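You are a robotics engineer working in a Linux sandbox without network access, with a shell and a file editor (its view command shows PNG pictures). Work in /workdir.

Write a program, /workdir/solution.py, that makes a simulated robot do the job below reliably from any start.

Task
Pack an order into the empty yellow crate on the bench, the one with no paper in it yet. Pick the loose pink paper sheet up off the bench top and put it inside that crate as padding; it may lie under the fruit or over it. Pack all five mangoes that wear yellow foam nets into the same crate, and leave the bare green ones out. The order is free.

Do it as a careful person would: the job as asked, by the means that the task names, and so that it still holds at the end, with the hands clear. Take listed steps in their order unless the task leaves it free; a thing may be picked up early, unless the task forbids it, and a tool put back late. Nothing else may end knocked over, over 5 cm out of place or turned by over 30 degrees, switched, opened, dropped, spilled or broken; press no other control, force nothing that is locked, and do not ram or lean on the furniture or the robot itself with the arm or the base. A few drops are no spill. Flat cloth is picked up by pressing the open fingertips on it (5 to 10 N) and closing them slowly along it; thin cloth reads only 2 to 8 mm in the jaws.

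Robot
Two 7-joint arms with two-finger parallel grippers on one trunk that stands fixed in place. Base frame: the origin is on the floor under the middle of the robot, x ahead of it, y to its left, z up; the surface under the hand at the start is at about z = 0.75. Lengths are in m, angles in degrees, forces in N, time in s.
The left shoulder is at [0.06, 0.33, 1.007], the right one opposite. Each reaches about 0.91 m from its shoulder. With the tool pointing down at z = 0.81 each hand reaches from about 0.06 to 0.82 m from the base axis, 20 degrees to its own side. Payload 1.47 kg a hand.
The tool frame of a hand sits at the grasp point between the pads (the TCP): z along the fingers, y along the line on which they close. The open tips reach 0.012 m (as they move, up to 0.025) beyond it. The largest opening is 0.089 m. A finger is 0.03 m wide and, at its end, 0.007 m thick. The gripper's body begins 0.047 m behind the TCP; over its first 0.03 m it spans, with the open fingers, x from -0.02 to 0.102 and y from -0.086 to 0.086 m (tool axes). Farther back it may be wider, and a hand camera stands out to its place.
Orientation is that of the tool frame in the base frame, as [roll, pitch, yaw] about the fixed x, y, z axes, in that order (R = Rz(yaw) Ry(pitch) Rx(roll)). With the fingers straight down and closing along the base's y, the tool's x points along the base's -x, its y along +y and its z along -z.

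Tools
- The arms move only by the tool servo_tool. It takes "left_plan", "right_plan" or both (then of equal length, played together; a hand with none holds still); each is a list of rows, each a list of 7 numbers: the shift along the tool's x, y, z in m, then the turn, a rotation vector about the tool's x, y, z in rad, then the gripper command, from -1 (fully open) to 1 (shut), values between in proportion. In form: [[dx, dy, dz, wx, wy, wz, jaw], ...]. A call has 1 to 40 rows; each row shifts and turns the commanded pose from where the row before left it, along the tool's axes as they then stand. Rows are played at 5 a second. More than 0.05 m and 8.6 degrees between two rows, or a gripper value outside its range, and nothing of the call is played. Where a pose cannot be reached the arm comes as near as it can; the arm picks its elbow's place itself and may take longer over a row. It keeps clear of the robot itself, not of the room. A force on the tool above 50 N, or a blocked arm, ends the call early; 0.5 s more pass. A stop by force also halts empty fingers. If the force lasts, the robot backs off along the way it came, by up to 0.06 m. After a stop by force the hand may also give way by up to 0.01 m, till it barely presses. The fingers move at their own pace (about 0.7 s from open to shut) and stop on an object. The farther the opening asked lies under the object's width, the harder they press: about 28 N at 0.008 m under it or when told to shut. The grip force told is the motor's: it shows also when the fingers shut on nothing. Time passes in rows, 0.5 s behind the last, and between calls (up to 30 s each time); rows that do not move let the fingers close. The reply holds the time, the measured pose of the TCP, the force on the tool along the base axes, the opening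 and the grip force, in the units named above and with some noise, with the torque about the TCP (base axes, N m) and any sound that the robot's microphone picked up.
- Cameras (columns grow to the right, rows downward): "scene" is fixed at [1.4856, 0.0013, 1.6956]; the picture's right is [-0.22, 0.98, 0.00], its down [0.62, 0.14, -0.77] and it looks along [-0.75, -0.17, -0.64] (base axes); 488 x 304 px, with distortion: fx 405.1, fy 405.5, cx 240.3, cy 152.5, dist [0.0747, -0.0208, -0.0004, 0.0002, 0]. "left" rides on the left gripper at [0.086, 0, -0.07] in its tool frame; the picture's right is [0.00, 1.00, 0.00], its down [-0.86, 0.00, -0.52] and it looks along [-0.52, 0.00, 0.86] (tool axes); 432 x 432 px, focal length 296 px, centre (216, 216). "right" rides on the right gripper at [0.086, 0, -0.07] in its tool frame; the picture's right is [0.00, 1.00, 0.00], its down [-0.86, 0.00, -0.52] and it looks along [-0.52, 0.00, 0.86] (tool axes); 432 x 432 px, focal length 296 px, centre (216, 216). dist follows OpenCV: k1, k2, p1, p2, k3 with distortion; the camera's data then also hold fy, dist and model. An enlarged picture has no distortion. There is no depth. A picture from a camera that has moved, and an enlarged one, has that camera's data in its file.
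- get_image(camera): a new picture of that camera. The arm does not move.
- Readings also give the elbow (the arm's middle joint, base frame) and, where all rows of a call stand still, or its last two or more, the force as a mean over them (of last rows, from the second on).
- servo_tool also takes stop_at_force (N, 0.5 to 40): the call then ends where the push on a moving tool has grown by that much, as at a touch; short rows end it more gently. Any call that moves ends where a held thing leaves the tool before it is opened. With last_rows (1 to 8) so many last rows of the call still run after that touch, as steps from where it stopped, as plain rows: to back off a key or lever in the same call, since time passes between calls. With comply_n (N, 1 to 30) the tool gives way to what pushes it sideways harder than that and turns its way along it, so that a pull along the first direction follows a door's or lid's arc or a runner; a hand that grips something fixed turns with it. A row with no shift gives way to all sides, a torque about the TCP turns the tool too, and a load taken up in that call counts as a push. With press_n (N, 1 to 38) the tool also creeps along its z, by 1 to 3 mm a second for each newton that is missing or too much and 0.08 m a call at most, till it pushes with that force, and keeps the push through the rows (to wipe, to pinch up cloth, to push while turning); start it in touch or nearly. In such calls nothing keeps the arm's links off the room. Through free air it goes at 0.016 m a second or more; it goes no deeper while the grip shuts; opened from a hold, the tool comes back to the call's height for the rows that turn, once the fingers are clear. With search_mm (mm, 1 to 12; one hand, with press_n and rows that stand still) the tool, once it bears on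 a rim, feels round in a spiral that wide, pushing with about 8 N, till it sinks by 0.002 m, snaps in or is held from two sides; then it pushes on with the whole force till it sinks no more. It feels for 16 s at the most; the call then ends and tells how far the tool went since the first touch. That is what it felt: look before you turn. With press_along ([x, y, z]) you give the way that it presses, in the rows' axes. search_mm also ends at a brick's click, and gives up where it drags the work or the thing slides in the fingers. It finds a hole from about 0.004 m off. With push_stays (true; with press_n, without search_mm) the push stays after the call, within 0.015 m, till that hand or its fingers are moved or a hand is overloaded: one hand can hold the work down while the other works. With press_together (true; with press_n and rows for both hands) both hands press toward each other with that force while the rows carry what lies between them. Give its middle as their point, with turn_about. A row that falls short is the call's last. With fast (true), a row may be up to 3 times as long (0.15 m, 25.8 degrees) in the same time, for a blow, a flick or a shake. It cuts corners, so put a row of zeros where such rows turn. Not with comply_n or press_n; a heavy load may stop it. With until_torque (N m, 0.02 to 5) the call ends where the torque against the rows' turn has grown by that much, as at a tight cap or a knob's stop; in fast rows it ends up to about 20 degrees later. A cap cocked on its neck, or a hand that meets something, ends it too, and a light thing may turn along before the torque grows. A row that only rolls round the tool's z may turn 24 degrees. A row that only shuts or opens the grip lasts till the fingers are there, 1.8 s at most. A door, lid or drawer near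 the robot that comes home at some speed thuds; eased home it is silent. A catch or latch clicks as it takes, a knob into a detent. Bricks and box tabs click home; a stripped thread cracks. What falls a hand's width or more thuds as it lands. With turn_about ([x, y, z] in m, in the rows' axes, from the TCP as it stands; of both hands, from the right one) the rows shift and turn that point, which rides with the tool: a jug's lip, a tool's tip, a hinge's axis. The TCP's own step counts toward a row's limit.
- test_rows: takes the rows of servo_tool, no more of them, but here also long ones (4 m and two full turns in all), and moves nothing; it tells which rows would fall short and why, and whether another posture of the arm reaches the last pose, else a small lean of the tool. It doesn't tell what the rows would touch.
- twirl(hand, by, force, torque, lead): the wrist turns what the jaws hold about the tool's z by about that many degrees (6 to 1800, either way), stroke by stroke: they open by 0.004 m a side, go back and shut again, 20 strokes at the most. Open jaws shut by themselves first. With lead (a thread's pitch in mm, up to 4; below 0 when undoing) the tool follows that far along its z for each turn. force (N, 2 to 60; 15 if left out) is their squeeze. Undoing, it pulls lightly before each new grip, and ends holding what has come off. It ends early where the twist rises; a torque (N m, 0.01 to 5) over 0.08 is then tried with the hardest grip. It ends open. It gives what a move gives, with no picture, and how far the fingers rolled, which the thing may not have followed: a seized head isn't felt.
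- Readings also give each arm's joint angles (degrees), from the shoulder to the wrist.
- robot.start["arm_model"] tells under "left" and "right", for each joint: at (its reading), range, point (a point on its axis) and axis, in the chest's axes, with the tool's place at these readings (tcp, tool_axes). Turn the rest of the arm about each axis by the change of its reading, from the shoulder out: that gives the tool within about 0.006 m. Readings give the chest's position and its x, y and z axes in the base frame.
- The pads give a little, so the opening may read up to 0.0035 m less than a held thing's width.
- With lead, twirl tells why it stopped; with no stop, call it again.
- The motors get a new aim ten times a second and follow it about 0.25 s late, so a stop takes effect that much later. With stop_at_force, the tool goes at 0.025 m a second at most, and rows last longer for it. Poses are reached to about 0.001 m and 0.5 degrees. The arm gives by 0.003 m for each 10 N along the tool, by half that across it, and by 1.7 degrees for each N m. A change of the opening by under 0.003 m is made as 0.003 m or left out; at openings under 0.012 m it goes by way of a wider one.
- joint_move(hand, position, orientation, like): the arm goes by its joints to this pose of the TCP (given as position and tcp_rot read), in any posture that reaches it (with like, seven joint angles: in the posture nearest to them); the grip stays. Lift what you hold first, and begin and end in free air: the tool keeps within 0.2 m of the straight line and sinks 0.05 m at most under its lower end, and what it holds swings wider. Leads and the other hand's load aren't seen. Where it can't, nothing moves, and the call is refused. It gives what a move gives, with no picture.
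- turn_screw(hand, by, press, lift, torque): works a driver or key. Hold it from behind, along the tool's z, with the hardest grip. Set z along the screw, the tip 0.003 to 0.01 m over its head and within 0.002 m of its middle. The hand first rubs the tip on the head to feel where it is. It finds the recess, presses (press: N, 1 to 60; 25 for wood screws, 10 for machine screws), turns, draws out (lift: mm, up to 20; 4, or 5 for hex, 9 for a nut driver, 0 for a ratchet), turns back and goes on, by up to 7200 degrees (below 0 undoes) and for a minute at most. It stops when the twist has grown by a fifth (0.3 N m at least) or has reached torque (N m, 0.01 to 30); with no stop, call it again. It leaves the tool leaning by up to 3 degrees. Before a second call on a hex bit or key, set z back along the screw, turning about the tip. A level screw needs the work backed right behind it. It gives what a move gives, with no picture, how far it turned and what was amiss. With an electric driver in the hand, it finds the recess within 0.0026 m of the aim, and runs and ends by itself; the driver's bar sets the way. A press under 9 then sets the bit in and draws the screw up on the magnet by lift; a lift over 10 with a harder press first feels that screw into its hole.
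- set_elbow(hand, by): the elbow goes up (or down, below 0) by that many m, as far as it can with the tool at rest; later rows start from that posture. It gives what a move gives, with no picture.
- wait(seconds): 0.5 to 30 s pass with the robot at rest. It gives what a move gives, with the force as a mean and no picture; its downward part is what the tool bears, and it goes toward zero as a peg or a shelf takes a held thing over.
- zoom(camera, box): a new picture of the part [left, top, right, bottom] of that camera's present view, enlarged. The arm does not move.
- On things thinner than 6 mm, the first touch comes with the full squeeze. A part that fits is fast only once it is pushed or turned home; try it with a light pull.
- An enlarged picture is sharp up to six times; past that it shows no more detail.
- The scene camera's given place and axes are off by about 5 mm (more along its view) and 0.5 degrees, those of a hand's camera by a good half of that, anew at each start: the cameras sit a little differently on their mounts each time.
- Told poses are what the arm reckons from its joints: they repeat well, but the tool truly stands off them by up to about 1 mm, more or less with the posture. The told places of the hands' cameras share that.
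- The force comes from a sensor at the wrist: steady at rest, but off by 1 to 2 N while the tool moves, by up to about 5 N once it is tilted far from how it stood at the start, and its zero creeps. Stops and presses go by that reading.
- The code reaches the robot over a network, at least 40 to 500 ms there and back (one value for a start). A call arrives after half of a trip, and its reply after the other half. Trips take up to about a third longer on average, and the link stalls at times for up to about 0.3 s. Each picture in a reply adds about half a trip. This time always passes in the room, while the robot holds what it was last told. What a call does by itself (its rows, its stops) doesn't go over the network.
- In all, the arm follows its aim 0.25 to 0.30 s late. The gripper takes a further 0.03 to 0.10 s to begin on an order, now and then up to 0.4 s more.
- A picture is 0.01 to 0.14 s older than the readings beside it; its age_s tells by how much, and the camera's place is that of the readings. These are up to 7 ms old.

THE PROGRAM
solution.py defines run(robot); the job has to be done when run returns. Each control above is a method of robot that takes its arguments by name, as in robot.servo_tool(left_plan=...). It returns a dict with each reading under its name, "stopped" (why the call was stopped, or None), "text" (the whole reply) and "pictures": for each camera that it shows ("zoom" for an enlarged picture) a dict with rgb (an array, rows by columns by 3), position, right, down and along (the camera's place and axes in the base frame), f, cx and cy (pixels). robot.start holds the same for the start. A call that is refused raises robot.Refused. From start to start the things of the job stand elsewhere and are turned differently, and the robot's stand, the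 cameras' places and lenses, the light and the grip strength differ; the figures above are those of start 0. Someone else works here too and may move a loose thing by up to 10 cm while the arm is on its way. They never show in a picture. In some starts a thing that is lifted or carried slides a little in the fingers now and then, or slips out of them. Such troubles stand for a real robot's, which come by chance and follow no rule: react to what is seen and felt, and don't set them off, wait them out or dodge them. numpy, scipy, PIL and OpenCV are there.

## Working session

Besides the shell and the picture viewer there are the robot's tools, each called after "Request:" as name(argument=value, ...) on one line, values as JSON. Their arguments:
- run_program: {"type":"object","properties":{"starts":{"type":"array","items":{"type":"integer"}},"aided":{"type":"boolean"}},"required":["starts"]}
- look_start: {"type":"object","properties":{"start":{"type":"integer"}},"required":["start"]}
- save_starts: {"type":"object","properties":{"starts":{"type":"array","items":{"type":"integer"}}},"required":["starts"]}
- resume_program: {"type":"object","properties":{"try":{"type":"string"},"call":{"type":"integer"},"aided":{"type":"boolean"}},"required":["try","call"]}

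Start 0 reads:
time: 0.0
left_position: [0.3808, 0.0913, 1.1189]
left_tcp_rot: [180.0, 0.0, 179.9]
left_contact_force: [0.0, 0.0, 0.0]
left_ft_torque: [0.0, 0.0, 0.0]
left_finger_gap: 0.0887
left_grasp_force: 0.0
left_joint angles: [55.9, -15.1, -16.1, 107.0, -4.1, 87.6, -139.5]
left_elbow: [0.057, 0.3609, 1.303]
right_position: [0.3339, -0.2033, 1.1517]
right_tcp_rot: [-179.9, 0.0, -179.8]
right_contact_force: [0.0, 0.0, 0.0]
right_ft_torque: [0.0, 0.0, 0.0]
right_finger_gap: 0.0887
right_grasp_force: 0.0
right_joint angles: [67.5, -36.7, -26.0, 114.2, -15.4, 99.3, -136.6]
right_elbow: [0.029, -0.4649, 1.2699]
chest position: [-0.0002, -0.0, 1.007]
chest axes: [[1.0, -0.0002, 0.0], [0.0002, 1.0, 0.0], [0.0, 0.0, 1.0]]
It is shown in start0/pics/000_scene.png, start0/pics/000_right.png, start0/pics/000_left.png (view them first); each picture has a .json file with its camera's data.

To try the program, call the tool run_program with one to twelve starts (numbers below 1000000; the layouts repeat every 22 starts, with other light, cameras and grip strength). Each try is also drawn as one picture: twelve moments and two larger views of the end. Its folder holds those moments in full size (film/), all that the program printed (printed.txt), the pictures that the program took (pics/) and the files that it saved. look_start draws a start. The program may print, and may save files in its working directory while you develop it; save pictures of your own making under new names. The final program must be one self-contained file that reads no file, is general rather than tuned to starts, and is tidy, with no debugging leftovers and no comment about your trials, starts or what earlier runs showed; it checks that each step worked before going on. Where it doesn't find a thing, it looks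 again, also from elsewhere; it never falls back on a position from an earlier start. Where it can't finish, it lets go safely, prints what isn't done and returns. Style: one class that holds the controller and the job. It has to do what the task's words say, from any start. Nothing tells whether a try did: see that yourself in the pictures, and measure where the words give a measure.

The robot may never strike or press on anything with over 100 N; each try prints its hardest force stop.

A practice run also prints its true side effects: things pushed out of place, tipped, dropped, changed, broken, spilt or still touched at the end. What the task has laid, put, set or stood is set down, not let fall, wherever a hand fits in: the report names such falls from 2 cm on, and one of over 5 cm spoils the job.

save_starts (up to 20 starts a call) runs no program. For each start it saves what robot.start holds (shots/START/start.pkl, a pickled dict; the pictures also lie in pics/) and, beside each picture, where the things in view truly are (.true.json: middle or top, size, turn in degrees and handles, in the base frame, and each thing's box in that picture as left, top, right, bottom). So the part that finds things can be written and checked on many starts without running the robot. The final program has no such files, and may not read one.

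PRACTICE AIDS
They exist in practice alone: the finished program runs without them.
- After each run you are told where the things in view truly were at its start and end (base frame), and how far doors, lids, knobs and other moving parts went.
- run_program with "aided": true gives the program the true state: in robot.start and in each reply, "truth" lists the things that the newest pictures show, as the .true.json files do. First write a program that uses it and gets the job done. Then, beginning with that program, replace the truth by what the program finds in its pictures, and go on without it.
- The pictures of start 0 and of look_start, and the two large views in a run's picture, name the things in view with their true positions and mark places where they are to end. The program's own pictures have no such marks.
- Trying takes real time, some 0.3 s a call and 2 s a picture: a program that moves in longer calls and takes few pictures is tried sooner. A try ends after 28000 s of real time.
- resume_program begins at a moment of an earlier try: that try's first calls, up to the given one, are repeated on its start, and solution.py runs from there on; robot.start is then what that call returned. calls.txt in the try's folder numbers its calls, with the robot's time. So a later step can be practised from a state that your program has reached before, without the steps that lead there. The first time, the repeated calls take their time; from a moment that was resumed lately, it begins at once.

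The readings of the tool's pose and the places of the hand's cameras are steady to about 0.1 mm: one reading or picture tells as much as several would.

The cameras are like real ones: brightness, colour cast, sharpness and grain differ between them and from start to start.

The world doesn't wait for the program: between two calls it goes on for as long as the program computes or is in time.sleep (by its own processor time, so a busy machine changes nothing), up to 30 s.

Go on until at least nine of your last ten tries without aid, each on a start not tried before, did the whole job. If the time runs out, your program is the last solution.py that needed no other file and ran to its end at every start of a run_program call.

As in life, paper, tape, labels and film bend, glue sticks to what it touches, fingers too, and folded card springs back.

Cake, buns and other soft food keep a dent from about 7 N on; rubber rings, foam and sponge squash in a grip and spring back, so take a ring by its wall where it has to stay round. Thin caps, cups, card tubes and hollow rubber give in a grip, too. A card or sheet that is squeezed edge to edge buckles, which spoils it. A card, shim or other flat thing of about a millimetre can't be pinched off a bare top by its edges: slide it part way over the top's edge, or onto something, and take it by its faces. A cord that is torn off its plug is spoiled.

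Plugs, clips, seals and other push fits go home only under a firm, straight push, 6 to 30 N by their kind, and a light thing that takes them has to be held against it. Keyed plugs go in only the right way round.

```bash
cd /workdir; ls -laR . | head -50; cat start0/pics/*.json; nproc; free -g; python3 -c "import cv2, scipy, numpy; print(cv2.__version__, scipy.__version__, numpy.__version__)"; pip list 2>/dev/null
```

```text
.:
total 16
drwxr-xr-x  4 agent agent 4096 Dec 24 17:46 .
drwxr-xr-x 22 root  root  4096 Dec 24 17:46 ..
drwxr-xr-x  2 agent agent 4096 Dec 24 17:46 pics
drwxr-xr-x  3 agent agent 4096 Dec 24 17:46 start0

./pics:
total 8
drwxr-xr-x 2 agent agent 4096 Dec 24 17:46 .
drwxr-xr-x 4 agent agent 4096 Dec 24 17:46 ..

./start0:
total 12
drwxr-xr-x 3 agent agent 4096 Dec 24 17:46 .
drwxr-xr-x 4 agent agent 4096 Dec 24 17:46 ..
drwxr-xr-x 2 agent agent 4096 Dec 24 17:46 pics

./start0/pics:
total 760
drwxr-xr-x 2 agent agent   4096 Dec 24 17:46 .
drwxr-xr-x 3 agent agent   4096 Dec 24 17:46 ..
-rw-r--r-- 1 agent agent    197 Jan  1  1970 000_left.json
-rw-r--r-- 1 agent agent 266021 Jan  1  1970 000_left.png
-rw-r--r-- 1 agent agent    197 Jan  1  1970 000_right.json
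-rw-r--r-- 1 agent agent 266121 Jan  1  1970 000_right.png
-rw-r--r-- 1 agent agent    277 Jan  1  1970 000_scene.json
-rw-r--r-- 1 agent agent 224954 Jan  1  1970 000_scene.png
{"position": [0.2947, 0.0923, 1.1885], "right": [0.0012, 1.0, -0.0007], "down": [0.8557, -0.0006, 0.5174], "along": [0.5174, -0.0012, -0.8557], "f": 296.4, "cx": 216.0, "cy": 216.0, "age_s": 0.099}{"position": [0.2473, -0.2035, 1.222], "right": [-0.0029, 1.0, -0.0023], "down": [0.8559, 0.0037, 0.5171], "along": [0.5171, -0.0005, -0.8559], "f": 296.4, "cx": 216.0, "cy": 216.0, "age_s": 0.074}{"position": [1.4856, 0.0013, 1.6956], "right": [-0.2163, 0.9763, 0.0], "down": [0.6225, 0.1379, -0.7704], "along": [-0.7522, -0.1667, -0.6375], "f": 405.1, "cx": 240.3, "cy": 152.5, "fy": 405.5, "dist": [0.0747, -0.0208, -0.0004, 0.0002, 0], "model": "radial", "age_s": 0.089}2
               total        used        free      shared  buff/cache   available
Mem:               3           0           3           0           0           3
Swap:              0           0           0
4.12.0 1.16.1 2.3.5
```

View /workdir/start0/pics/000_scene.png

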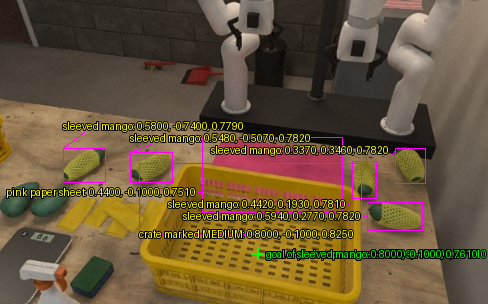

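View /workdir/start0/pics/000_right.png

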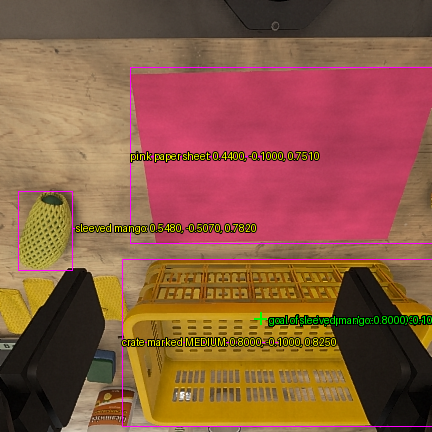

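View /workdir/start0/pics/000_left.png

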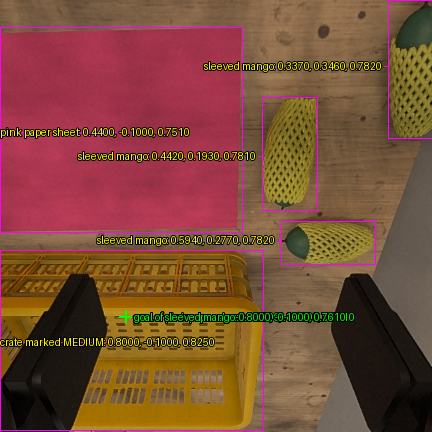

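Request:
save_starts(starts=[0,1,2,3,4,5,6,7,8,9,10])

```text
shots/0: start.pkl, pics/000_scene.true.json, pics/000_right.true.json, pics/000_left.true.json
shots/1: start.pkl, pics/000_scene.true.json, pics/000_right.true.json, pics/000_left.true.json
shots/2: start.pkl, pics/000_scene.true.json, pics/000_right.true.json, pics/000_left.true.json
shots/3: start.pkl, pics/000_scene.true.json, pics/000_right.true.json, pics/000_left.true.json
shots/4: start.pkl, pics/000_scene.true.json, pics/000_right.true.json, pics/000_left.true.json
shots/5: start.pkl, pics/000_scene.true.json, pics/000_right.true.json, pics/000_left.true.json
shots/6: start.pkl, pics/000_scene.true.json, pics/000_right.true.json, pics/000_left.true.json
shots/7: start.pkl, pics/000_scene.true.json, pics/000_right.true.json, pics/000_left.true.json
shots/8: start.pkl, pics/000_scene.true.json, pics/000_right.true.json, pics/000_left.true.json
shots/9: start.pkl, pics/000_scene.true.json, pics/000_right.true.json, pics/000_left.true.json
shots/10: start.pkl, pics/000_scene.true.json, pics/000_right.true.json, pics/000_left.true.json
```

Request:
look_start(start=1)

```text
time: 0.0
left_position: [0.3797, 0.0963, 1.2041]
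left_tcp_rot: [-180.0, 0.0, 180.0]
left_contact_force: [0.0, 0.0, 0.0]
left_ft_torque: [0.0, 0.0, 0.0]
left_finger_gap: 0.0888
left_grasp_force: 0.1
left_joint angles: [44.1, -10.1, -6.7, 88.2, -1.2, 101.8, -142.7]
left_elbow: [0.064, 0.3352, 1.305]
right_position: [0.3421, -0.1917, 1.1326]
right_tcp_rot: [179.9, 0.0, 179.8]
right_contact_force: [0.0, 0.0, 0.0]
right_ft_torque: [0.0, 0.0, 0.0]
right_finger_gap: 0.0888
right_grasp_force: 0.0
right_joint angles: [68.2, -35.6, -27.2, 116.9, -15.4, 95.3, -135.8]
right_elbow: [0.0329, -0.4621, 1.2718]
chest position: [-0.0, -0.0002, 1.0072]
chest axes: [[1.0, -0.0002, 0.0], [0.0002, 1.0, 0.0], [0.0, 0.0, 1.0]]
pictures: runs/002_start1/pics/000_scene.png, runs/002_start1/pics/000_right.png, runs/002_start1/pics/000_left.png
```

```bash
cd /workdir; cat shots/0/pics/000_scene.true.json; echo; cat shots/0/pics/000_right.true.json; echo; python3 -c "
import pickle
s=pickle.load(open('shots/0/start.pkl','rb'))
for k,v in s.items():
    if k=='pictures':
        for c,p in v.items(): print(c,{a:(b.shape if a=='rgb' else b) for a,b in p.items()})
    else: print(k,repr(v))
"
```

```text
{"time_s": 0.0, "things": [{"name": "pink paper sheet", "centre": [0.44, -0.1, 0.751], "corners": [[0.594, -0.322, 0.75], [0.586, 0.127, 0.75], [0.286, 0.122, 0.75], [0.294, -0.328, 0.75]], "top_z": 0.754, "own_corners": [[0.286, 0.122, 0.75], [0.294, -0.328, 0.75], [0.594, -0.322, 0.75], [0.586, 0.127, 0.75]], "lies_open": 1.0, "box": [202, 137, 342, 212]}, {"name": "crate marked MEDIUM", "centre": [0.8, -0.1, 0.825], "size": [0.52, 0.36, 0.15], "yaw": -90.0, "tilt": 0, "foot_top_z": [0.75, 0.9], "handles": [[0.8, 0.151, 0.889], [0.8, -0.351, 0.889]], "box": [139, 163, 361, 309]}, {"name": "sleeved mango", "centre": [0.337, 0.346, 0.782], "size":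 [0.146, 0.073, 0.068], "yaw": -163.0, "tilt": 4, "foot_top_z": [0.743, 0.822], "box": [395, 148, 425, 183]}, {"name": "sleeved mango", "centre": [0.442, 0.193, 0.781], "size": [0.158, 0.069, 0.064], "yaw": -1.0, "tilt": 4, "foot_top_z": [0.743, 0.818], "box": [352, 161, 376, 198]}, {"name": "sleeved mango", "centre": [0.594, 0.277, 0.782], "size": [0.143, 0.071, 0.066], "yaw": -92.0, "tilt": 4, "foot_top_z": [0.743, 0.82], "box": [367, 202, 422, 230]}, {"name": "sleeved mango", "centre": [0.548, -0.507, 0.782], "size": [0.153, 0.072, 0.067], "yaw": -28.0, "tilt": 4, "foot_top_z": [0.743, 0.821], "box": [130, 152, 172, 182]}, {"name": "sleeved mango", "centre": [0.58, -0.74, 0.779], "size": [0.158, 0.066, 0.062], "yaw": 154.0, "tilt": 4, "foot_top_z": [0.743, 0.815], "box": [63, 148, 105, 182]}]}
{"time_s": 0.0, "things": [{"name": "pink paper sheet", "centre": [0.44, -0.1, 0.751], "corners": [[0.594, -0.322, 0.75], [0.586, 0.127, 0.75], [0.286, 0.122, 0.75], [0.294, -0.328, 0.75]], "top_z": 0.754, "own_corners": [[0.286, 0.122, 0.75], [0.294, -0.328, 0.75], [0.594, -0.322, 0.75], [0.586, 0.127, 0.75]], "lies_open": 1.0, "box": [130, 67, 432, 243]}, {"name": "crate marked MEDIUM", "centre": [0.8, -0.1, 0.825], "size": [0.52, 0.36, 0.15], "yaw": -90.0, "tilt": 0, "foot_top_z": [0.75, 0.9], "handles": [[0.8, 0.151, 0.889], [0.8, -0.351, 0.889]], "box": [122, 259, 432, 426]}, {"name": "sleeved mango", "centre": [0.337, 0.346, 0.782], "size": [0.146, 0.073, 0.068], "yaw": -163.0, "tilt": 4, "foot_top_z": [0.743, 0.822]}, {"name": "sleeved mango", "centre": [0.442, 0.193, 0.781], "size": [0.158, 0.069, 0.064], "yaw": -1.0, "tilt": 4, "foot_top_z": [0.743, 0.818]}, {"name": "sleeved mango", "centre": [0.594, 0.277, 0.782], "size": [0.143, 0.071, 0.066], "yaw": -92.0, "tilt": 4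, "foot_top_z": [0.743, 0.82]}, {"name": "sleeved mango", "centre": [0.548, -0.507, 0.782], "size": [0.153, 0.072, 0.067], "yaw": -28.0, "tilt": 4, "foot_top_z": [0.743, 0.821], "box": [18, 191, 72, 270]}, {"name": "sleeved mango", "centre": [0.58, -0.74, 0.779], "size": [0.158, 0.066, 0.062], "yaw": 154.0, "tilt": 4, "foot_top_z": [0.743, 0.815]}]}
stopped None
text 'time: 0.0\nleft_position: [0.3808, 0.0913, 1.1189]\nleft_tcp_rot: [180.0, 0.0, 179.9]\nleft_contact_force: [0.0, 0.0, 0.0]\nleft_ft_torque: [0.0, 0.0, 0.0]\nleft_finger_gap: 0.0887\nleft_grasp_force: 0.0\nleft_joint angles: [55.9, -15.1, -16.1, 107.0, -4.1, 87.6, -139.5]\nleft_elbow: [0.057, 0.3609, 1.303]\nright_position: [0.3339, -0.2033, 1.1517]\nright_tcp_rot: [-179.9, 0.0, -179.8]\nright_contact_force: [0.0, 0.0, 0.0]\nright_ft_torque: [0.0, 0.0, 0.0]\nright_finger_gap: 0.0887\nright_grasp_force: 0.0\nright_joint angles: [67.5, -36.7, -26.0, 114.2, -15.4, 99.3, -136.6]\nright_elbow: [0.029, -0.4649, 1.2699]\nchest position: [-0.0002, -0.0, 1.007]\nchest axes: [[1.0, -0.0002, 0.0], [0.0002, 1.0, 0.0], [0.0, 0.0, 1.0]]'
time 0.0
left_position [0.3808, 0.0913, 1.1189]
left_tcp_rot [180.0, 0.0, 179.9]
left_contact_force [0.0, 0.0, 0.0]
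left_ft_torque [0.0, 0.0, 0.0]
left_finger_gap 0.0887
left_grasp_force 0.0
left_joint angles [55.9, -15.1, -16.1, 107.0, -4.1, 87.6, -139.5]
left_elbow [0.057, 0.3609, 1.303]
right_position [0.3339, -0.2033, 1.1517]
right_tcp_rot [-179.9, 0.0, -179.8]
right_contact_force [0.0, 0.0, 0.0]
right_ft_torque [0.0, 0.0, 0.0]
right_finger_gap 0.0887
right_grasp_force 0.0
right_joint angles [67.5, -36.7, -26.0, 114.2, -15.4, 99.3, -136.6]
right_elbow [0.029, -0.4649, 1.2699]
chest position [-0.0002, -0.0, 1.007]
chest axes [[1.0, -0.0002, 0.0], [0.0002, 1.0, 0.0], [0.0, 0.0, 1.0]]
scene {'position': array([1.4856e+00, 1.3000e-03, 1.6956e+00]), 'right': array([-0.2163,  0.9763,  0.    ]), 'down': array([ 0.6225,  0.1379, -0.7704]), 'along': array([-0.7522, -0.1667, -0.6375]), 'f': 405.1, 'cx': 240.3, 'cy': 152.5, 'fy': 405.5, 'dist': array([ 0.0747, -0.0208, -0.0004,  0.0002,  0.    ]), 'model': 'radial', 'age_s': 0.089, 'rgb': (304, 488, 3)}
right {'position': array([ 0.2473, -0.2035,  1.222 ]), 'right': array([-0.0029,  1.    , -0.0023]), 'down': array([0.8559, 0.0037, 0.5171]), 'along': array([ 5.171e-01, -5.000e-04, -8.559e-01]), 'f': 296.4, 'cx': 216.0, 'cy': 216.0, 'age_s': 0.074, 'rgb': (432, 432, 3)}
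left {'position': array([0.2947, 0.0923, 1.1885]), 'right': array([ 1.2e-03,  1.0e+00, -7.0e-04]), 'down': array([ 8.557e-01, -6.000e-04,  5.174e-01]), 'along': array([ 0.5174, -0.0012, -0.8557]), 'f': 296.4, 'cx': 216.0, 'cy': 216.0, 'age_s': 0.099, 'rgb': (432, 432, 3)}
arm_model {'left': {'at': [55.91, -15.07, -16.11, 106.96, -4.14, 87.6, -139.54], 'range': [[-175.0, 175.0], [-116.0, 118.0], [-175.0, 175.0], [-3.0, 181.0], [-175.0, 175.0], [-95.0, 178.0], [-175.0, 175.0]], 'point': [[0.06, 0.33, 0.0], [0.06, 0.33, 0.0], [0.0173, 0.3931, 0.2829], [0.0567, 0.3609, 0.296], [0.323, 0.1408, 0.3586], [0.323, 0.1408, 0.3586], [0.3807, 0.0915, 0.2616]], 'axis': [[0.0, 0.0, -1.0], [0.8281, 0.5605, 0.0], [0.1457, -0.2153, -0.9656], [0.6454, 0.7604, -0.0721], [-0.7597, 0.6489, 0.0427], [0.6495, 0.7604, 0.0], [0.0006, -0.0005, 1.0]], 'slides': [False, False, False, False, False, False, False], 'tcp': [0.3807, 0.0916, 0.1118], 'tool_axes': [[-1.0, 0.0007, 0.0006], [0.0007, 1.0, 0.0005], [-0.0006, 0.0005, -1.0]]}, 'right': {'at': [67.49, -36.67, -25.99, 114.23, -15.39, 99.3, -136.59], 'range': [[-175.0, 175.0], [-116.0, 118.0], [-175.0, 175.0], [-3.0, 181.0], [-175.0, 175.0], [-95.0, 178.0], [-175.0, 175.0]], 'point': [[0.06, -0.33, 0.0], [0.06, -0.33, 0.0], [-0.007, -0.4916, 0.235], [0.0288, -0.4655, 0.2632], [0.279, -0.2554, 0.3918], [0.279, -0.2554, 0.3918], [0.334, -0.2031, 0.2947]], 'axis': [[0.0, 0.0, 1.0], [-0.9238, 0.3828, 0.0], [-0.2286, -0.5517, 0.8021], [-0.6958, 0.6688, 0.2617], [0.7147, 0.6808, 0.1602], [-0.6897, 0.7241, -0.0003], [-0.0008, -0.0011, -1.0]], 'slides': [False, False, False, False, False, False, False], 'tcp': [0.3339, -0.2033, 0.1449], 'tool_axes': [[-1.0, -0.0035, 0.0008], [-0.0035, 1.0, -0.0011], [-0.0008, -0.0011, -1.0]]}}
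```

View /workdir/runs/002_start1/pics/000_scene.png

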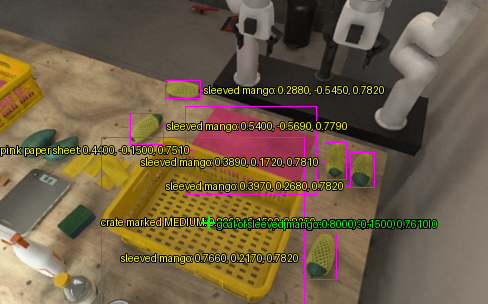

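```bash
cd /workdir; mkdir -p dev; cat > dev/mont.py <<'E'
import pickle,sys,json,numpy as np,cv2
def load(i): return pickle.load(open(f'/workdir/shots/{i}/start.pkl','rb'))
def truth(i):
    out={}
    for c in ('scene','left','right'):
        for t in json.load(open(f'/workdir/shots/{i}/pics/000_{c}.true.json'))['things']:
            out[(t['name'],tuple(t['centre']))]=t
    return list(out.values())
if __name__=='__main__':
    ids=[int(a) for a in sys.argv[1:]]
    ims=[]
    for i in ids:
        s=load(i); im=s['pictures']['scene']['rgb'][:,:,::-1].copy()
        im=cv2.resize(im,None,fx=1.3,fy=1.3,interpolation=cv2.INTER_CUBIC)
        cv2.putText(im,str(i),(5,25),0,0.9,(255,255,255),2); ims.append(im)
        p=s['pictures']['scene']
        print(i,'cam',p['position'],p['along'],p['f'],p['rgb'].shape,s['left_position'],s['right_position'],s['chest position'])
        for t in truth(i): print('   ',t['name'],t['centre'],t.get('size'),t.get('yaw'),t.get('corners',''))
    while len(ims)%3: ims.append(ims[0]*0)
    cv2.imwrite('/workdir/dev/m.png',np.vstack([np.hstack(ims[k:k+3]) for k in range(0,len(ims),3)]))
E
python3 dev/mont.py 0 1 2 3 4 5 6 7 8 9 10
```

```text
0 cam [1.4856e+00 1.3000e-03 1.6956e+00] [-0.7522 -0.1667 -0.6375] 405.1 (304, 488, 3) [0.3808, 0.0913, 1.1189] [0.3339, -0.2033, 1.1517] [-0.0002, -0.0, 1.007]
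    pink paper sheet [0.44, -0.1, 0.751] None None [[0.594, -0.322, 0.75], [0.586, 0.127, 0.75], [0.286, 0.122, 0.75], [0.294, -0.328, 0.75]]
    crate marked MEDIUM [0.8, -0.1, 0.825] [0.52, 0.36, 0.15] -90.0 
    sleeved mango [0.337, 0.346, 0.782] [0.146, 0.073, 0.068] -163.0 
    sleeved mango [0.442, 0.193, 0.781] [0.158, 0.069, 0.064] -1.0 
    sleeved mango [0.594, 0.277, 0.782] [0.143, 0.071, 0.066] -92.0 
    sleeved mango [0.548, -0.507, 0.782] [0.153, 0.072, 0.067] -28.0 
    sleeved mango [0.58, -0.74, 0.779] [0.158, 0.066, 0.062] 154.0 
1 cam [1.1653 0.1233 1.7602] [-0.5436 -0.236  -0.8055] 320.7 (304, 488, 3) [0.3797, 0.0963, 1.2041] [0.3421, -0.1917, 1.1326] [-0.0, -0.0002, 1.0072]
    pink paper sheet [0.44, -0.15, 0.751] None None [[0.594, -0.372, 0.75], [0.586, 0.077, 0.75], [0.286, 0.072, 0.75], [0.294, -0.378, 0.75]]
    crate marked MEDIUM [0.8, -0.15, 0.825] [0.52, 0.36, 0.15] -90.0 
    sleeved mango [0.397, 0.268, 0.782] [0.146, 0.073, 0.068] 0.0 
    sleeved mango [0.389, 0.172, 0.781] [0.158, 0.069, 0.064] 7.0 
    sleeved mango [0.766, 0.217, 0.782] [0.143, 0.071, 0.066] -5.0 
    sleeved mango [0.288, -0.545, 0.782] [0.153, 0.072, 0.067] -75.0 
    sleeved mango [0.54, -0.569, 0.779] [0.158, 0.066, 0.062] 164.0 
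2 cam [ 1.2674 -0.7004  1.5552] [-0.6334  0.4547 -0.6261] 330.6 (304, 488, 3) [0.3773, 0.1037, 1.1335] [0.3451, -0.185, 1.1437] [0.0, -0.0002, 1.0072]
    pink paper sheet [0.44, -0.15, 0.751] None None [[0.594, -0.372, 0.75], [0.586, 0.077, 0.75], [0.286, 0.072, 0.75], [0.294, -0.378, 0.75]]
    crate marked MEDIUM [0.8, -0.15, 0.825] [0.52, 0.36, 0.15] -90.0 
    sleeved mango [0.465, 0.31, 0.782] [0.146, 0.073, 0.068] 0.0 
    sleeved mango [0.412, 0.162, 0.781] [0.158, 0.069, 0.064] 175.0 
    sleeved mango [0.814, 0.258, 0.782] [0.143, 0.071, 0.066] 8.0 
    sleeved mango [0.353, -0.477, 0.782] [0.153, 0.072, 0.067] -165.0 
    sleeved mango [0.46, -0.634, 0.779] [0.158, 0.066, 0.062] -83.0 
3 cam [ 1.2098 -0.066   1.8256] [-0.6077 -0.0133 -0.7941] 316.8 (304, 488, 3) [0.37, 0.129, 1.169] [0.3374, -0.1988, 1.1265] [-0.0, -0.0002, 1.0072]
    pink paper sheet [0.39, -0.1, 0.751] None None [[0.544, -0.322, 0.75], [0.536, 0.127, 0.75], [0.236, 0.122, 0.75], [0.244, -0.328, 0.75]]
    crate marked MEDIUM [0.75, -0.1, 0.825] [0.52, 0.36, 0.15] -90.0 
    sleeved mango [0.396, 0.334, 0.782] [0.146, 0.073, 0.068] 68.0 
    sleeved mango [0.374, 0.187, 0.781] [0.158, 0.069, 0.064] -5.0 
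    sleeved mango [0.794, 0.323, 0.782] [0.143, 0.071, 0.066] -161.0 
    sleeved mango [0.448, -0.449, 0.782] [0.153, 0.072, 0.067] -24.0 
    sleeved mango [0.283, -0.645, 0.779] [0.158, 0.066, 0.062] -1.0 
4 cam [ 1.0289 -0.9414  1.5974] [-0.5288  0.5949 -0.6054] 344.0 (304, 488, 3) [0.3738, 0.1181, 1.166] [0.3339, -0.2041, 1.2182] [0.0, 0.0001, 1.007]
    pink paper sheet [0.44, -0.1, 0.751] None None [[0.594, -0.322, 0.75], [0.586, 0.127, 0.75], [0.286, 0.122, 0.75], [0.294, -0.328, 0.75]]
    crate marked MEDIUM [0.8, -0.1, 0.825] [0.52, 0.36, 0.15] -90.0 
    sleeved mango [0.383, 0.332, 0.782] [0.146, 0.073, 0.068] 52.0 
    sleeved mango [0.387, 0.197, 0.781] [0.158, 0.069, 0.064] 172.0 
    sleeved mango [0.732, 0.329, 0.782] [0.143, 0.071, 0.066] -89.0 
    sleeved mango [0.524, -0.431, 0.782] [0.153, 0.072, 0.067] 179.0 
    sleeved mango [0.344, -0.668, 0.779] [0.158, 0.066, 0.062] 118.0 
5 cam [1.4136 0.2717 1.596 ] [-0.7618 -0.3284 -0.5583] 407.6 (304, 488, 3) [0.3844, 0.0741, 1.1693] [0.3333, -0.2048, 1.1815] [0.0, 0.0001, 1.0072]
    pink paper sheet [0.39, -0.1, 0.751] None None [[0.544, -0.322, 0.75], [0.536, 0.127, 0.75], [0.236, 0.122, 0.75], [0.244, -0.328, 0.75]]
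    crate marked MEDIUM [0.793, -0.123, 0.825] [0.52, 0.36, 0.15] -89.0 
    sleeved mango [0.336, 0.338, 0.782] [0.146, 0.073, 0.068] -146.0 
    sleeved mango [0.368, 0.198, 0.781] [0.158, 0.069, 0.064] 0.0 
    sleeved mango [0.671, 0.247, 0.782] [0.143, 0.071, 0.066] 96.0 
    sleeved mango [0.426, -0.534, 0.782] [0.153, 0.072, 0.067] -87.0 
    sleeved mango [0.399, -0.747, 0.779] [0.158, 0.066, 0.062] -102.0 
6 cam [ 1.1297 -0.4176  1.8301] [-0.5031  0.2389 -0.8306] 289.0 (304, 488, 3) [0.3584, 0.1566, 1.1575] [0.3412, -0.1921, 1.1788] [-0.0001, 0.0001, 1.0071]
    pink paper sheet [0.39, -0.1, 0.751] None None [[0.544, -0.322, 0.75], [0.536, 0.127, 0.75], [0.236, 0.122, 0.75], [0.244, -0.328, 0.75]]
    crate marked MEDIUM [0.755, -0.086, 0.825] [0.52, 0.36, 0.15] -92.0 
    sleeved mango [0.327, 0.345, 0.782] [0.146, 0.073, 0.068] -98.0 
    sleeved mango [0.481, 0.325, 0.781] [0.158, 0.069, 0.064] -65.0 
    sleeved mango [0.792, 0.298, 0.782] [0.143, 0.071, 0.066] -127.0 
    sleeved mango [0.29, -0.479, 0.782] [0.153, 0.072, 0.067] 176.0 
    sleeved mango [0.356, -0.604, 0.779] [0.158, 0.066, 0.062] 18.0 
7 cam [1.0509 0.2949 1.8209] [-0.5295 -0.322  -0.7848] 338.2 (304, 488, 3) [0.3634, 0.1466, 1.1168] [0.3419, -0.19, 1.2019] [0.0, -0.0002, 1.007]
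    pink paper sheet [0.39, -0.05, 0.751] None None [[0.544, -0.272, 0.75], [0.536, 0.177, 0.75], [0.236, 0.172, 0.75], [0.244, -0.278, 0.75]]
    crate marked MEDIUM [0.75, -0.05, 0.825] [0.52, 0.36, 0.15] -90.0 
    sleeved mango [0.322, 0.369, 0.782] [0.146, 0.073, 0.068] -25.0 
    sleeved mango [0.365, 0.222, 0.781] [0.158, 0.069, 0.064] 5.0 
    sleeved mango [0.597, 0.337, 0.782] [0.143, 0.071, 0.066] 127.0 
    sleeved mango [0.563, -0.439, 0.782] [0.153, 0.072, 0.067] 90.0 
    sleeved mango [0.369, -0.483, 0.779] [0.158, 0.066, 0.062] -103.0 
8 cam [1.1561 0.2505 1.6919] [-0.5311 -0.356  -0.7689] 277.4 (304, 488, 3) [0.3738, 0.1161, 1.1553] [0.3477, -0.1793, 1.1428] [0.0001, 0.0, 1.0069]
    pink paper sheet [0.44, -0.15, 0.751] None None [[0.594, -0.372, 0.75], [0.586, 0.077, 0.75], [0.286, 0.072, 0.75], [0.294, -0.378, 0.75]]
    crate marked MEDIUM [0.8, -0.15, 0.825] [0.52, 0.36, 0.15] -90.0 
    sleeved mango [0.64, 0.317, 0.782] [0.146, 0.073, 0.068] 1.0 
    sleeved mango [0.418, 0.148, 0.781] [0.158, 0.069, 0.064] 0.0 
    sleeved mango [0.813, 0.217, 0.782] [0.143, 0.071, 0.066] 14.0 
    sleeved mango [0.311, -0.446, 0.782] [0.153, 0.072, 0.067] 166.0 
    sleeved mango [0.491, -0.626, 0.779] [0.158, 0.066, 0.062] 143.0 
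9 cam [1.3145 0.0087 1.6318] [-0.7376 -0.129  -0.6628] 342.9 (304, 488, 3) [0.3858, 0.0672, 1.1945] [0.3282, -0.2136, 1.1336] [-0.0001, -0.0001, 1.007]
    pink paper sheet [0.39, -0.15, 0.751] None None [[0.544, -0.372, 0.75], [0.536, 0.077, 0.75], [0.236, 0.072, 0.75], [0.244, -0.378, 0.75]]
    crate marked MEDIUM [0.777, -0.116, 0.825] [0.52, 0.36, 0.15] -91.0 
    sleeved mango [0.385, 0.297, 0.782] [0.146, 0.073, 0.068] -177.0 
    sleeved mango [0.463, 0.175, 0.781] [0.158, 0.069, 0.064] 4.0 
    sleeved mango [0.655, 0.221, 0.782] [0.143, 0.071, 0.066] -171.0 
    sleeved mango [0.431, -0.481, 0.782] [0.153, 0.072, 0.067] 42.0 
    sleeved mango [0.256, -0.605, 0.779] [0.158, 0.066, 0.062] -51.0 
10 cam [1.2026 0.1786 1.8191] [-0.6233 -0.261  -0.7371] 343.0 (304, 488, 3) [0.3795, 0.0989, 1.1286] [0.3341, -0.2055, 1.2051] [0.0, -0.0002, 1.007]
    pink paper sheet [0.39, -0.1, 0.751] None None [[0.544, -0.322, 0.75], [0.536, 0.127, 0.75], [0.236, 0.122, 0.75], [0.244, -0.328, 0.75]]
    crate marked MEDIUM [0.801, -0.106, 0.825] [0.52, 0.36, 0.15] 85.0 
    sleeved mango [0.284, 0.341, 0.782] [0.146, 0.073, 0.068] -29.0 
    sleeved mango [0.327, 0.199, 0.781] [0.158, 0.069, 0.064] 164.0 
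    sleeved mango [0.523, 0.3, 0.782] [0.143, 0.071, 0.066] -93.0 
    sleeved mango [0.583, -0.498, 0.782] [0.153, 0.072, 0.067] 93.0 
    sleeved mango [0.279, -0.68, 0.779] [0.158, 0.066, 0.062] 30.0 
```

View /workdir/dev/m.png

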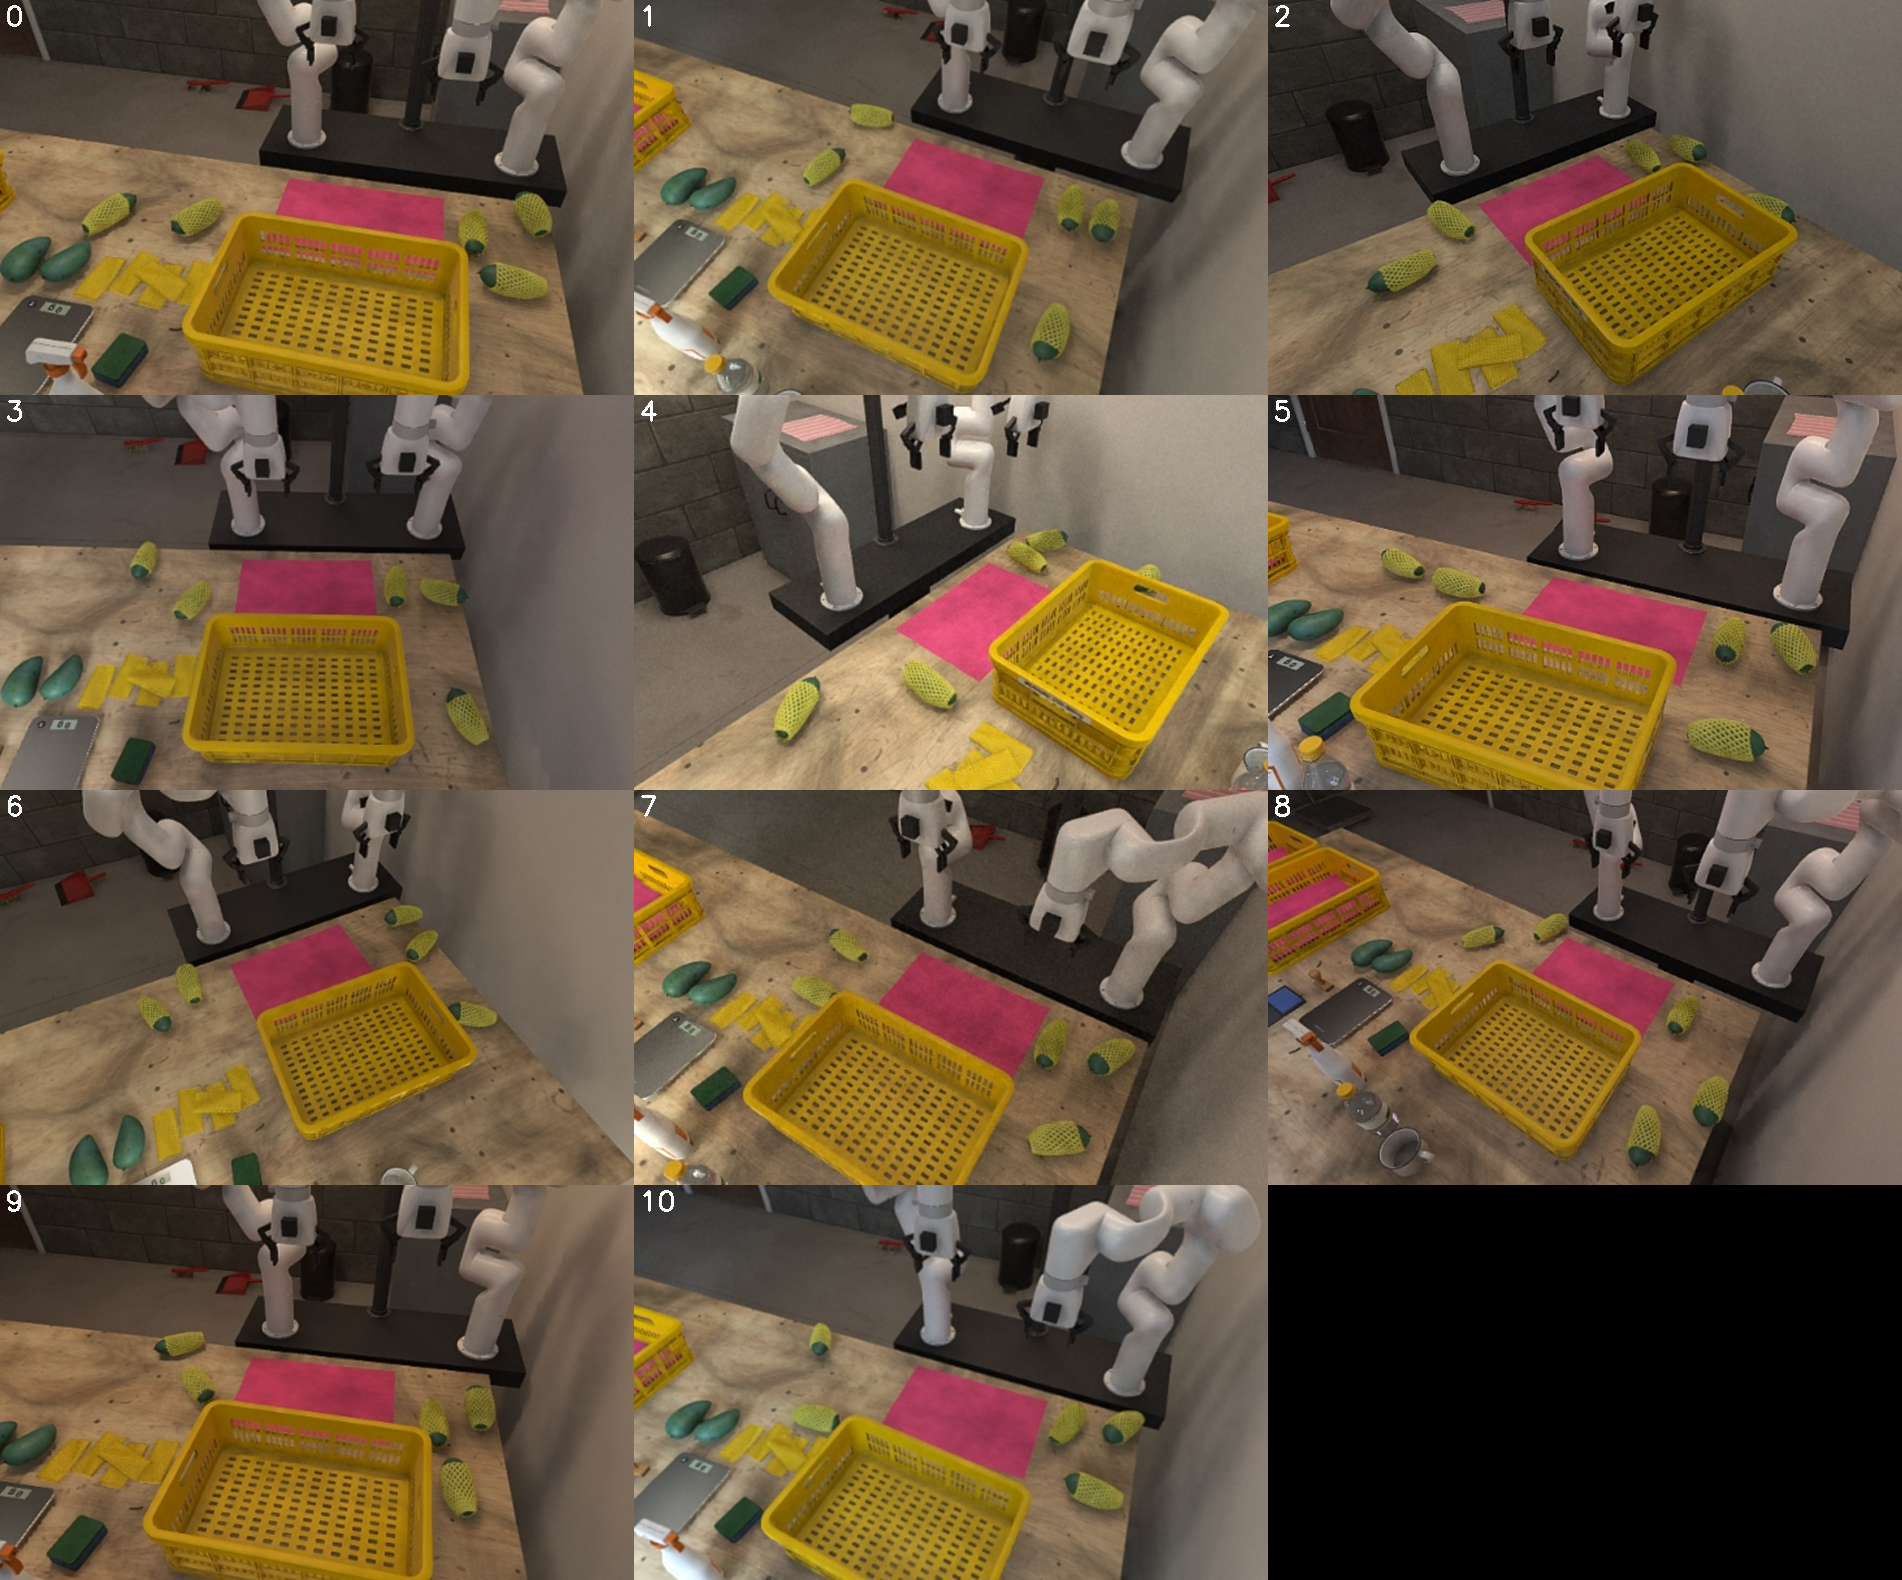

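```bash
cd /workdir; cat > dev/base.py <<'E'
import numpy as np, cv2, time, pickle
from scipy.spatial.transform import Rotation as Rot
np.set_printoptions(precision=4, suppress=True, linewidth=160)
HANDS=('left','right')
def tool(yaw, pitch=0.0, roll=0.0):
    """tool x (camera side) toward yaw; pitch leans fingers toward +x tool"""
    R=Rot.from_euler('z',yaw,degrees=True).as_matrix()@np.diag([1.,-1.,-1.])
    return R@Rot.from_euler('y',pitch,degrees=True).as_matrix()@Rot.from_euler('x',roll,degrees=True).as_matrix()
class B:
    def __init__(s,robot):
        s.r=robot; s.last=robot.start; s.jaw={h:(-1. if robot.start[h+'_finger_gap']>0.05 else 1.) for h in HANDS}; s.truth=robot.start.get('truth'); s.n=0
    def take(s,rep,tag=''):
        if 'left_position' in rep: s.last=rep
        if rep.get('truth'): s.truth=rep['truth']
        return rep
    def show(s,tag):
        l=s.last
        print(tag,'t',l['time'],'stop',l['stopped'],'pics',list(l.get('pictures',{})))
        for h in HANDS: print('   ',h,l[h+'_position'],l[h+'_tcp_rot'],'F',l[h+'_contact_force'],'gap',l[h+'_finger_gap'],l[h+'_grasp_force'],'q',l[h+'_joint angles'],'el',l[h+'_elbow'])
    def pose(s,h):
        return np.array(s.last[h+'_position']),Rot.from_euler('xyz',s.last[h+'_tcp_rot'],degrees=True).as_matrix()
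    def move(s,step=0.04,turn=7.5,tag='move',opts={},**goals):
        """goals: hand=[(p,R),...] of equal length"""
        goals={h:(g if isinstance(g,list) else [g]) for h,g in goals.items()}
        cur={h:s.pose(h) for h in goals}; rows={h:[] for h in goals}
        for k in range(len(next(iter(goals.values())))):
            n=1
            for h in goals:
                p,R=goals[h][k]; n=max(n,int(np.ceil(np.linalg.norm(p-cur[h][0])/step)),int(np.ceil(np.degrees(Rot.from_matrix(cur[h][1].T@R).magnitude())/turn)))
            for h in goals:
                p,R=goals[h][k]; p=np.array(p,float); p0,R0=cur[h]; w=Rot.from_matrix(R0.T@R).as_rotvec()/n; Rk=R0
                for i in range(n):
                    rows[h].append([*(Rk.T@(p-p0)/n),*w,s.jaw[h]]); Rk=Rk@Rot.from_rotvec(w).as_matrix()
                cur[h]=(p,R)
        N=len(next(iter(rows.values())))
        for a in range(0,N,40):
            rep=s.take(s.r.servo_tool(**{h+'_plan':[[float(x) for x in r] for r in rows[h][a:a+40]] for h in rows},**opts))
            if rep['stopped']: break
        s.show(tag); return rep
    def jaws(s,seq,opts={},hands=HANDS,tag='jaws'):
        rep=s.take(s.r.servo_tool(**{h+'_plan':[[0,0,0,0,0,0,float(j)] for j in seq] for h in hands},**opts))
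        for h in hands: s.jaw[h]=float(seq[-1])
        s.show(tag); return rep
    def pic(s,cam,box=None):
        rep=s.take(s.r.get_image(camera=cam) if box is None else s.r.zoom(camera=cam,box=box))
        return rep
    def things(s,name):
        t=s.truth['things'] if isinstance(s.truth,dict) else s.truth
        return [x for x in t if name in x['name']]
E
cat > dev/e1.py <<'E'
def run(robot):
    s=B(robot); t0=time.time()
    print(s.truth)
    sh=s.things('paper')[0]; c=np.array(sh['centre'])
    L=c+[0,0.15,0]; R=c+[0,-0.15,0]
    RL=tool(90); RR=tool(-90)
    up=np.array([0,0,1.])
    s.move(left=(L+up*.3,RL),right=(R+up*.3,RR)); print(s.last['text'])
    s.pic('left'); s.pic('right')
    s.move(left=(L+up*.075,RL),right=(R+up*.075,RR))
    s.move(left=(L+up*.0,RL),step=0.005,opts=dict(stop_at_force=3)); print(s.last['text'])
    s.move(right=(R+up*.0,RR),step=0.005,opts=dict(stop_at_force=3))
    s.jaws([-1,-1,-1]+list(np.linspace(-1,1,20))+[1,1],opts=dict(press_n=7)); print(s.last['text'])
    s.pic('scene'); s.pic('left'); print(s.things('paper'),time.time()-t0)
    s.move(left=(L+up*.1,RL),right=(R+up*.1,RR),step=0.015)
    s.pic('scene'); print(s.things('paper'))
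    s.move(left=(L+up*.3,RL),right=(R+up*.3,RR),step=0.02)
    s.pic('scene'); s.pic('left'); print(s.things('paper'),time.time()-t0)
E
cat dev/base.py dev/e1.py > solution.py
```

```text
(no output)
```

Request:
run_program(starts=[4], aided=true)

```text
start 4: the program ran to its end; ended at 17 s after 16 calls; force stops 0; side effects: none; picture: runs/003_start4/film.png
truly, at the start (base frame, m): pink paper sheet middle [0.44, -0.1, 0.751], its own corners [[0.286, 0.122, 0.75], [0.294, -0.328, 0.75], [0.594, -0.322, 0.75], [0.586, 0.127, 0.75]], 100% lying open; crate marked MEDIUM middle [0.8, -0.1, 0.825], turned -90.0 degrees; sleeved mango middle [0.383, 0.332, 0.782], turned 52.0 degrees; sleeved mango middle [0.387, 0.197, 0.781], turned 172.0 degrees; sleeved mango middle [0.732, 0.329, 0.782], turned -89.0 degrees; sleeved mango middle [0.524, -0.431, 0.782], turned 179.0 degrees; sleeved mango middle [0.344, -0.668, 0.779], turned 118.0 degrees
truly, at the end (base frame, m): pink paper sheet middle [0.44, -0.1, 0.751], its own corners [[0.286, 0.122, 0.75], [0.294, -0.328, 0.75], [0.594, -0.322, 0.75], [0.586, 0.127, 0.75]], 100% lying open; crate marked MEDIUM middle [0.8, -0.1, 0.825], turned -90.0 degrees; sleeved mango middle [0.383, 0.332, 0.782], turned 52.0 degrees; sleeved mango middle [0.387, 0.197, 0.781], turned 172.0 degrees; sleeved mango middle [0.732, 0.329, 0.782], turned -89.0 degrees; sleeved mango middle [0.524, -0.431, 0.782], turned 179.0 degrees; sleeved mango middle [0.344, -0.668, 0.779], turned 118.0 degrees
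[164.0, -103.8, -47.4, 109.7, -89.3, 134.9, -175.2]
left_elbow: [0.352, 0.3741, 0.971]
left hand out of reach, approached as far as the arm can: row 5 (row 5: joint 7 at its end (1 is at the shoulder); short by 0.0 m and 0.0 degrees)
right_position: [0.4293, -0.245, 1.0481]
right_tcp_rot: [-179.8, -0.1, -99.2]
right_contact_force: [0.0, 0.0, 0.2]
right_mean force: [-0.02, 0.07, 0.25]
right_ft_torque: [0.01, 0.01, 0.0]
right_finger_gap: 0.084
right_grasp_force: 0.0
right_joint angles: [154.3, -105.3, -24.5, 112.3, -77.7, 155.9, -176.1]
right_elbow: [0.3362, -0.4381, 0.9758]
left joints allow a turn about the tool's z of: [0.0, -350.0]
right joints allow a turn about the tool's z of: [360.0, 0.0]
chest position: [0.0, 0.0001, 1.007]
chest axes: [[1.0, 0.0, 0.0], [0.0, 1.0, 0.0], [0.0, 0.0, 1.0]]
[{'name': 'pink paper sheet', 'centre': [0.44, -0.1, 0.751], 'corners': [[0.594, -0.322, 0.75], [0.586, 0.127, 0.75], [0.286, 0.122, 0.75], [0.294, -0.328, 0.75]], 'top_z': 0.754, 'own_corners': [[0.286, 0.122, 0.75], [0.294, -0.328, 0.75], [0.594, -0.322, 0.75], [0.586, 0.127, 0.75]], 'lies_open': 1.0}] 16.041088104248047
move t 15.6 stop None pics []
    left [0.4362, 0.0571, 0.9634] [-179.2, -0.6, 96.0] F [0.0, -0.1, 0.2] gap 0.0 22.6 q [166.5, -106.2, -44.6, 109.5, -91.7, 138.0, -175.2] el [0.3519, 0.362, 0.9609]
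    right [0.4293, -0.2451, 1.0484] [-179.8, -0.1, -99.2] F [0.2, -0.2, 0.1] gap 0.0 22.0 q [156.0, -105.9, -23.1, 112.2, -78.4, 157.4, -175.6] el [0.3379, -0.431, 0.9731]
[{'name': 'pink paper sheet', 'centre': [0.44, -0.1, 0.751], 'corners': [[0.594, -0.322, 0.75], [0.586, 0.127, 0.75], [0.286, 0.122, 0.75], [0.294, -0.328, 0.75]], 'top_z': 0.754, 'own_corners': [[0.286, 0.122, 0.75], [0.294, -0.328, 0.75], [0.594, -0.322, 0.75], [0.586, 0.127, 0.75]], 'lies_open': 1.0}]
move t 16.8 stop None pics []
    left [0.4362, 0.0571, 0.9657] [-179.2, -0.6, 95.9] F [-0.2, 0.1, 0.2] gap 0.0 22.4 q [166.6, -105.9, -44.5, 109.2, -91.5, 138.1, -175.2] el [0.353, 0.3621, 0.9631]
    right [0.4293, -0.245, 1.0484] [-179.8, -0.1, -99.2] F [0.2, -0.1, 0.0] gap 0.0 21.4 q [156.0, -105.9, -23.1, 112.2, -78.4, 157.4, -175.6] el [0.3379, -0.431, 0.9731]
[{'name': 'pink paper sheet', 'centre': [0.44, -0.1, 0.751], 'corners': [[0.594, -0.322, 0.75], [0.586, 0.127, 0.75], [0.286, 0.122, 0.75], [0.294, -0.328, 0.75]], 'top_z': 0.754, 'own_corners': [[0.286, 0.122, 0.75], [0.294, -0.328, 0.75], [0.594, -0.322, 0.75], [0.586, 0.127, 0.75]], 'lies_open': 1.0}] 20.918318033218384
```

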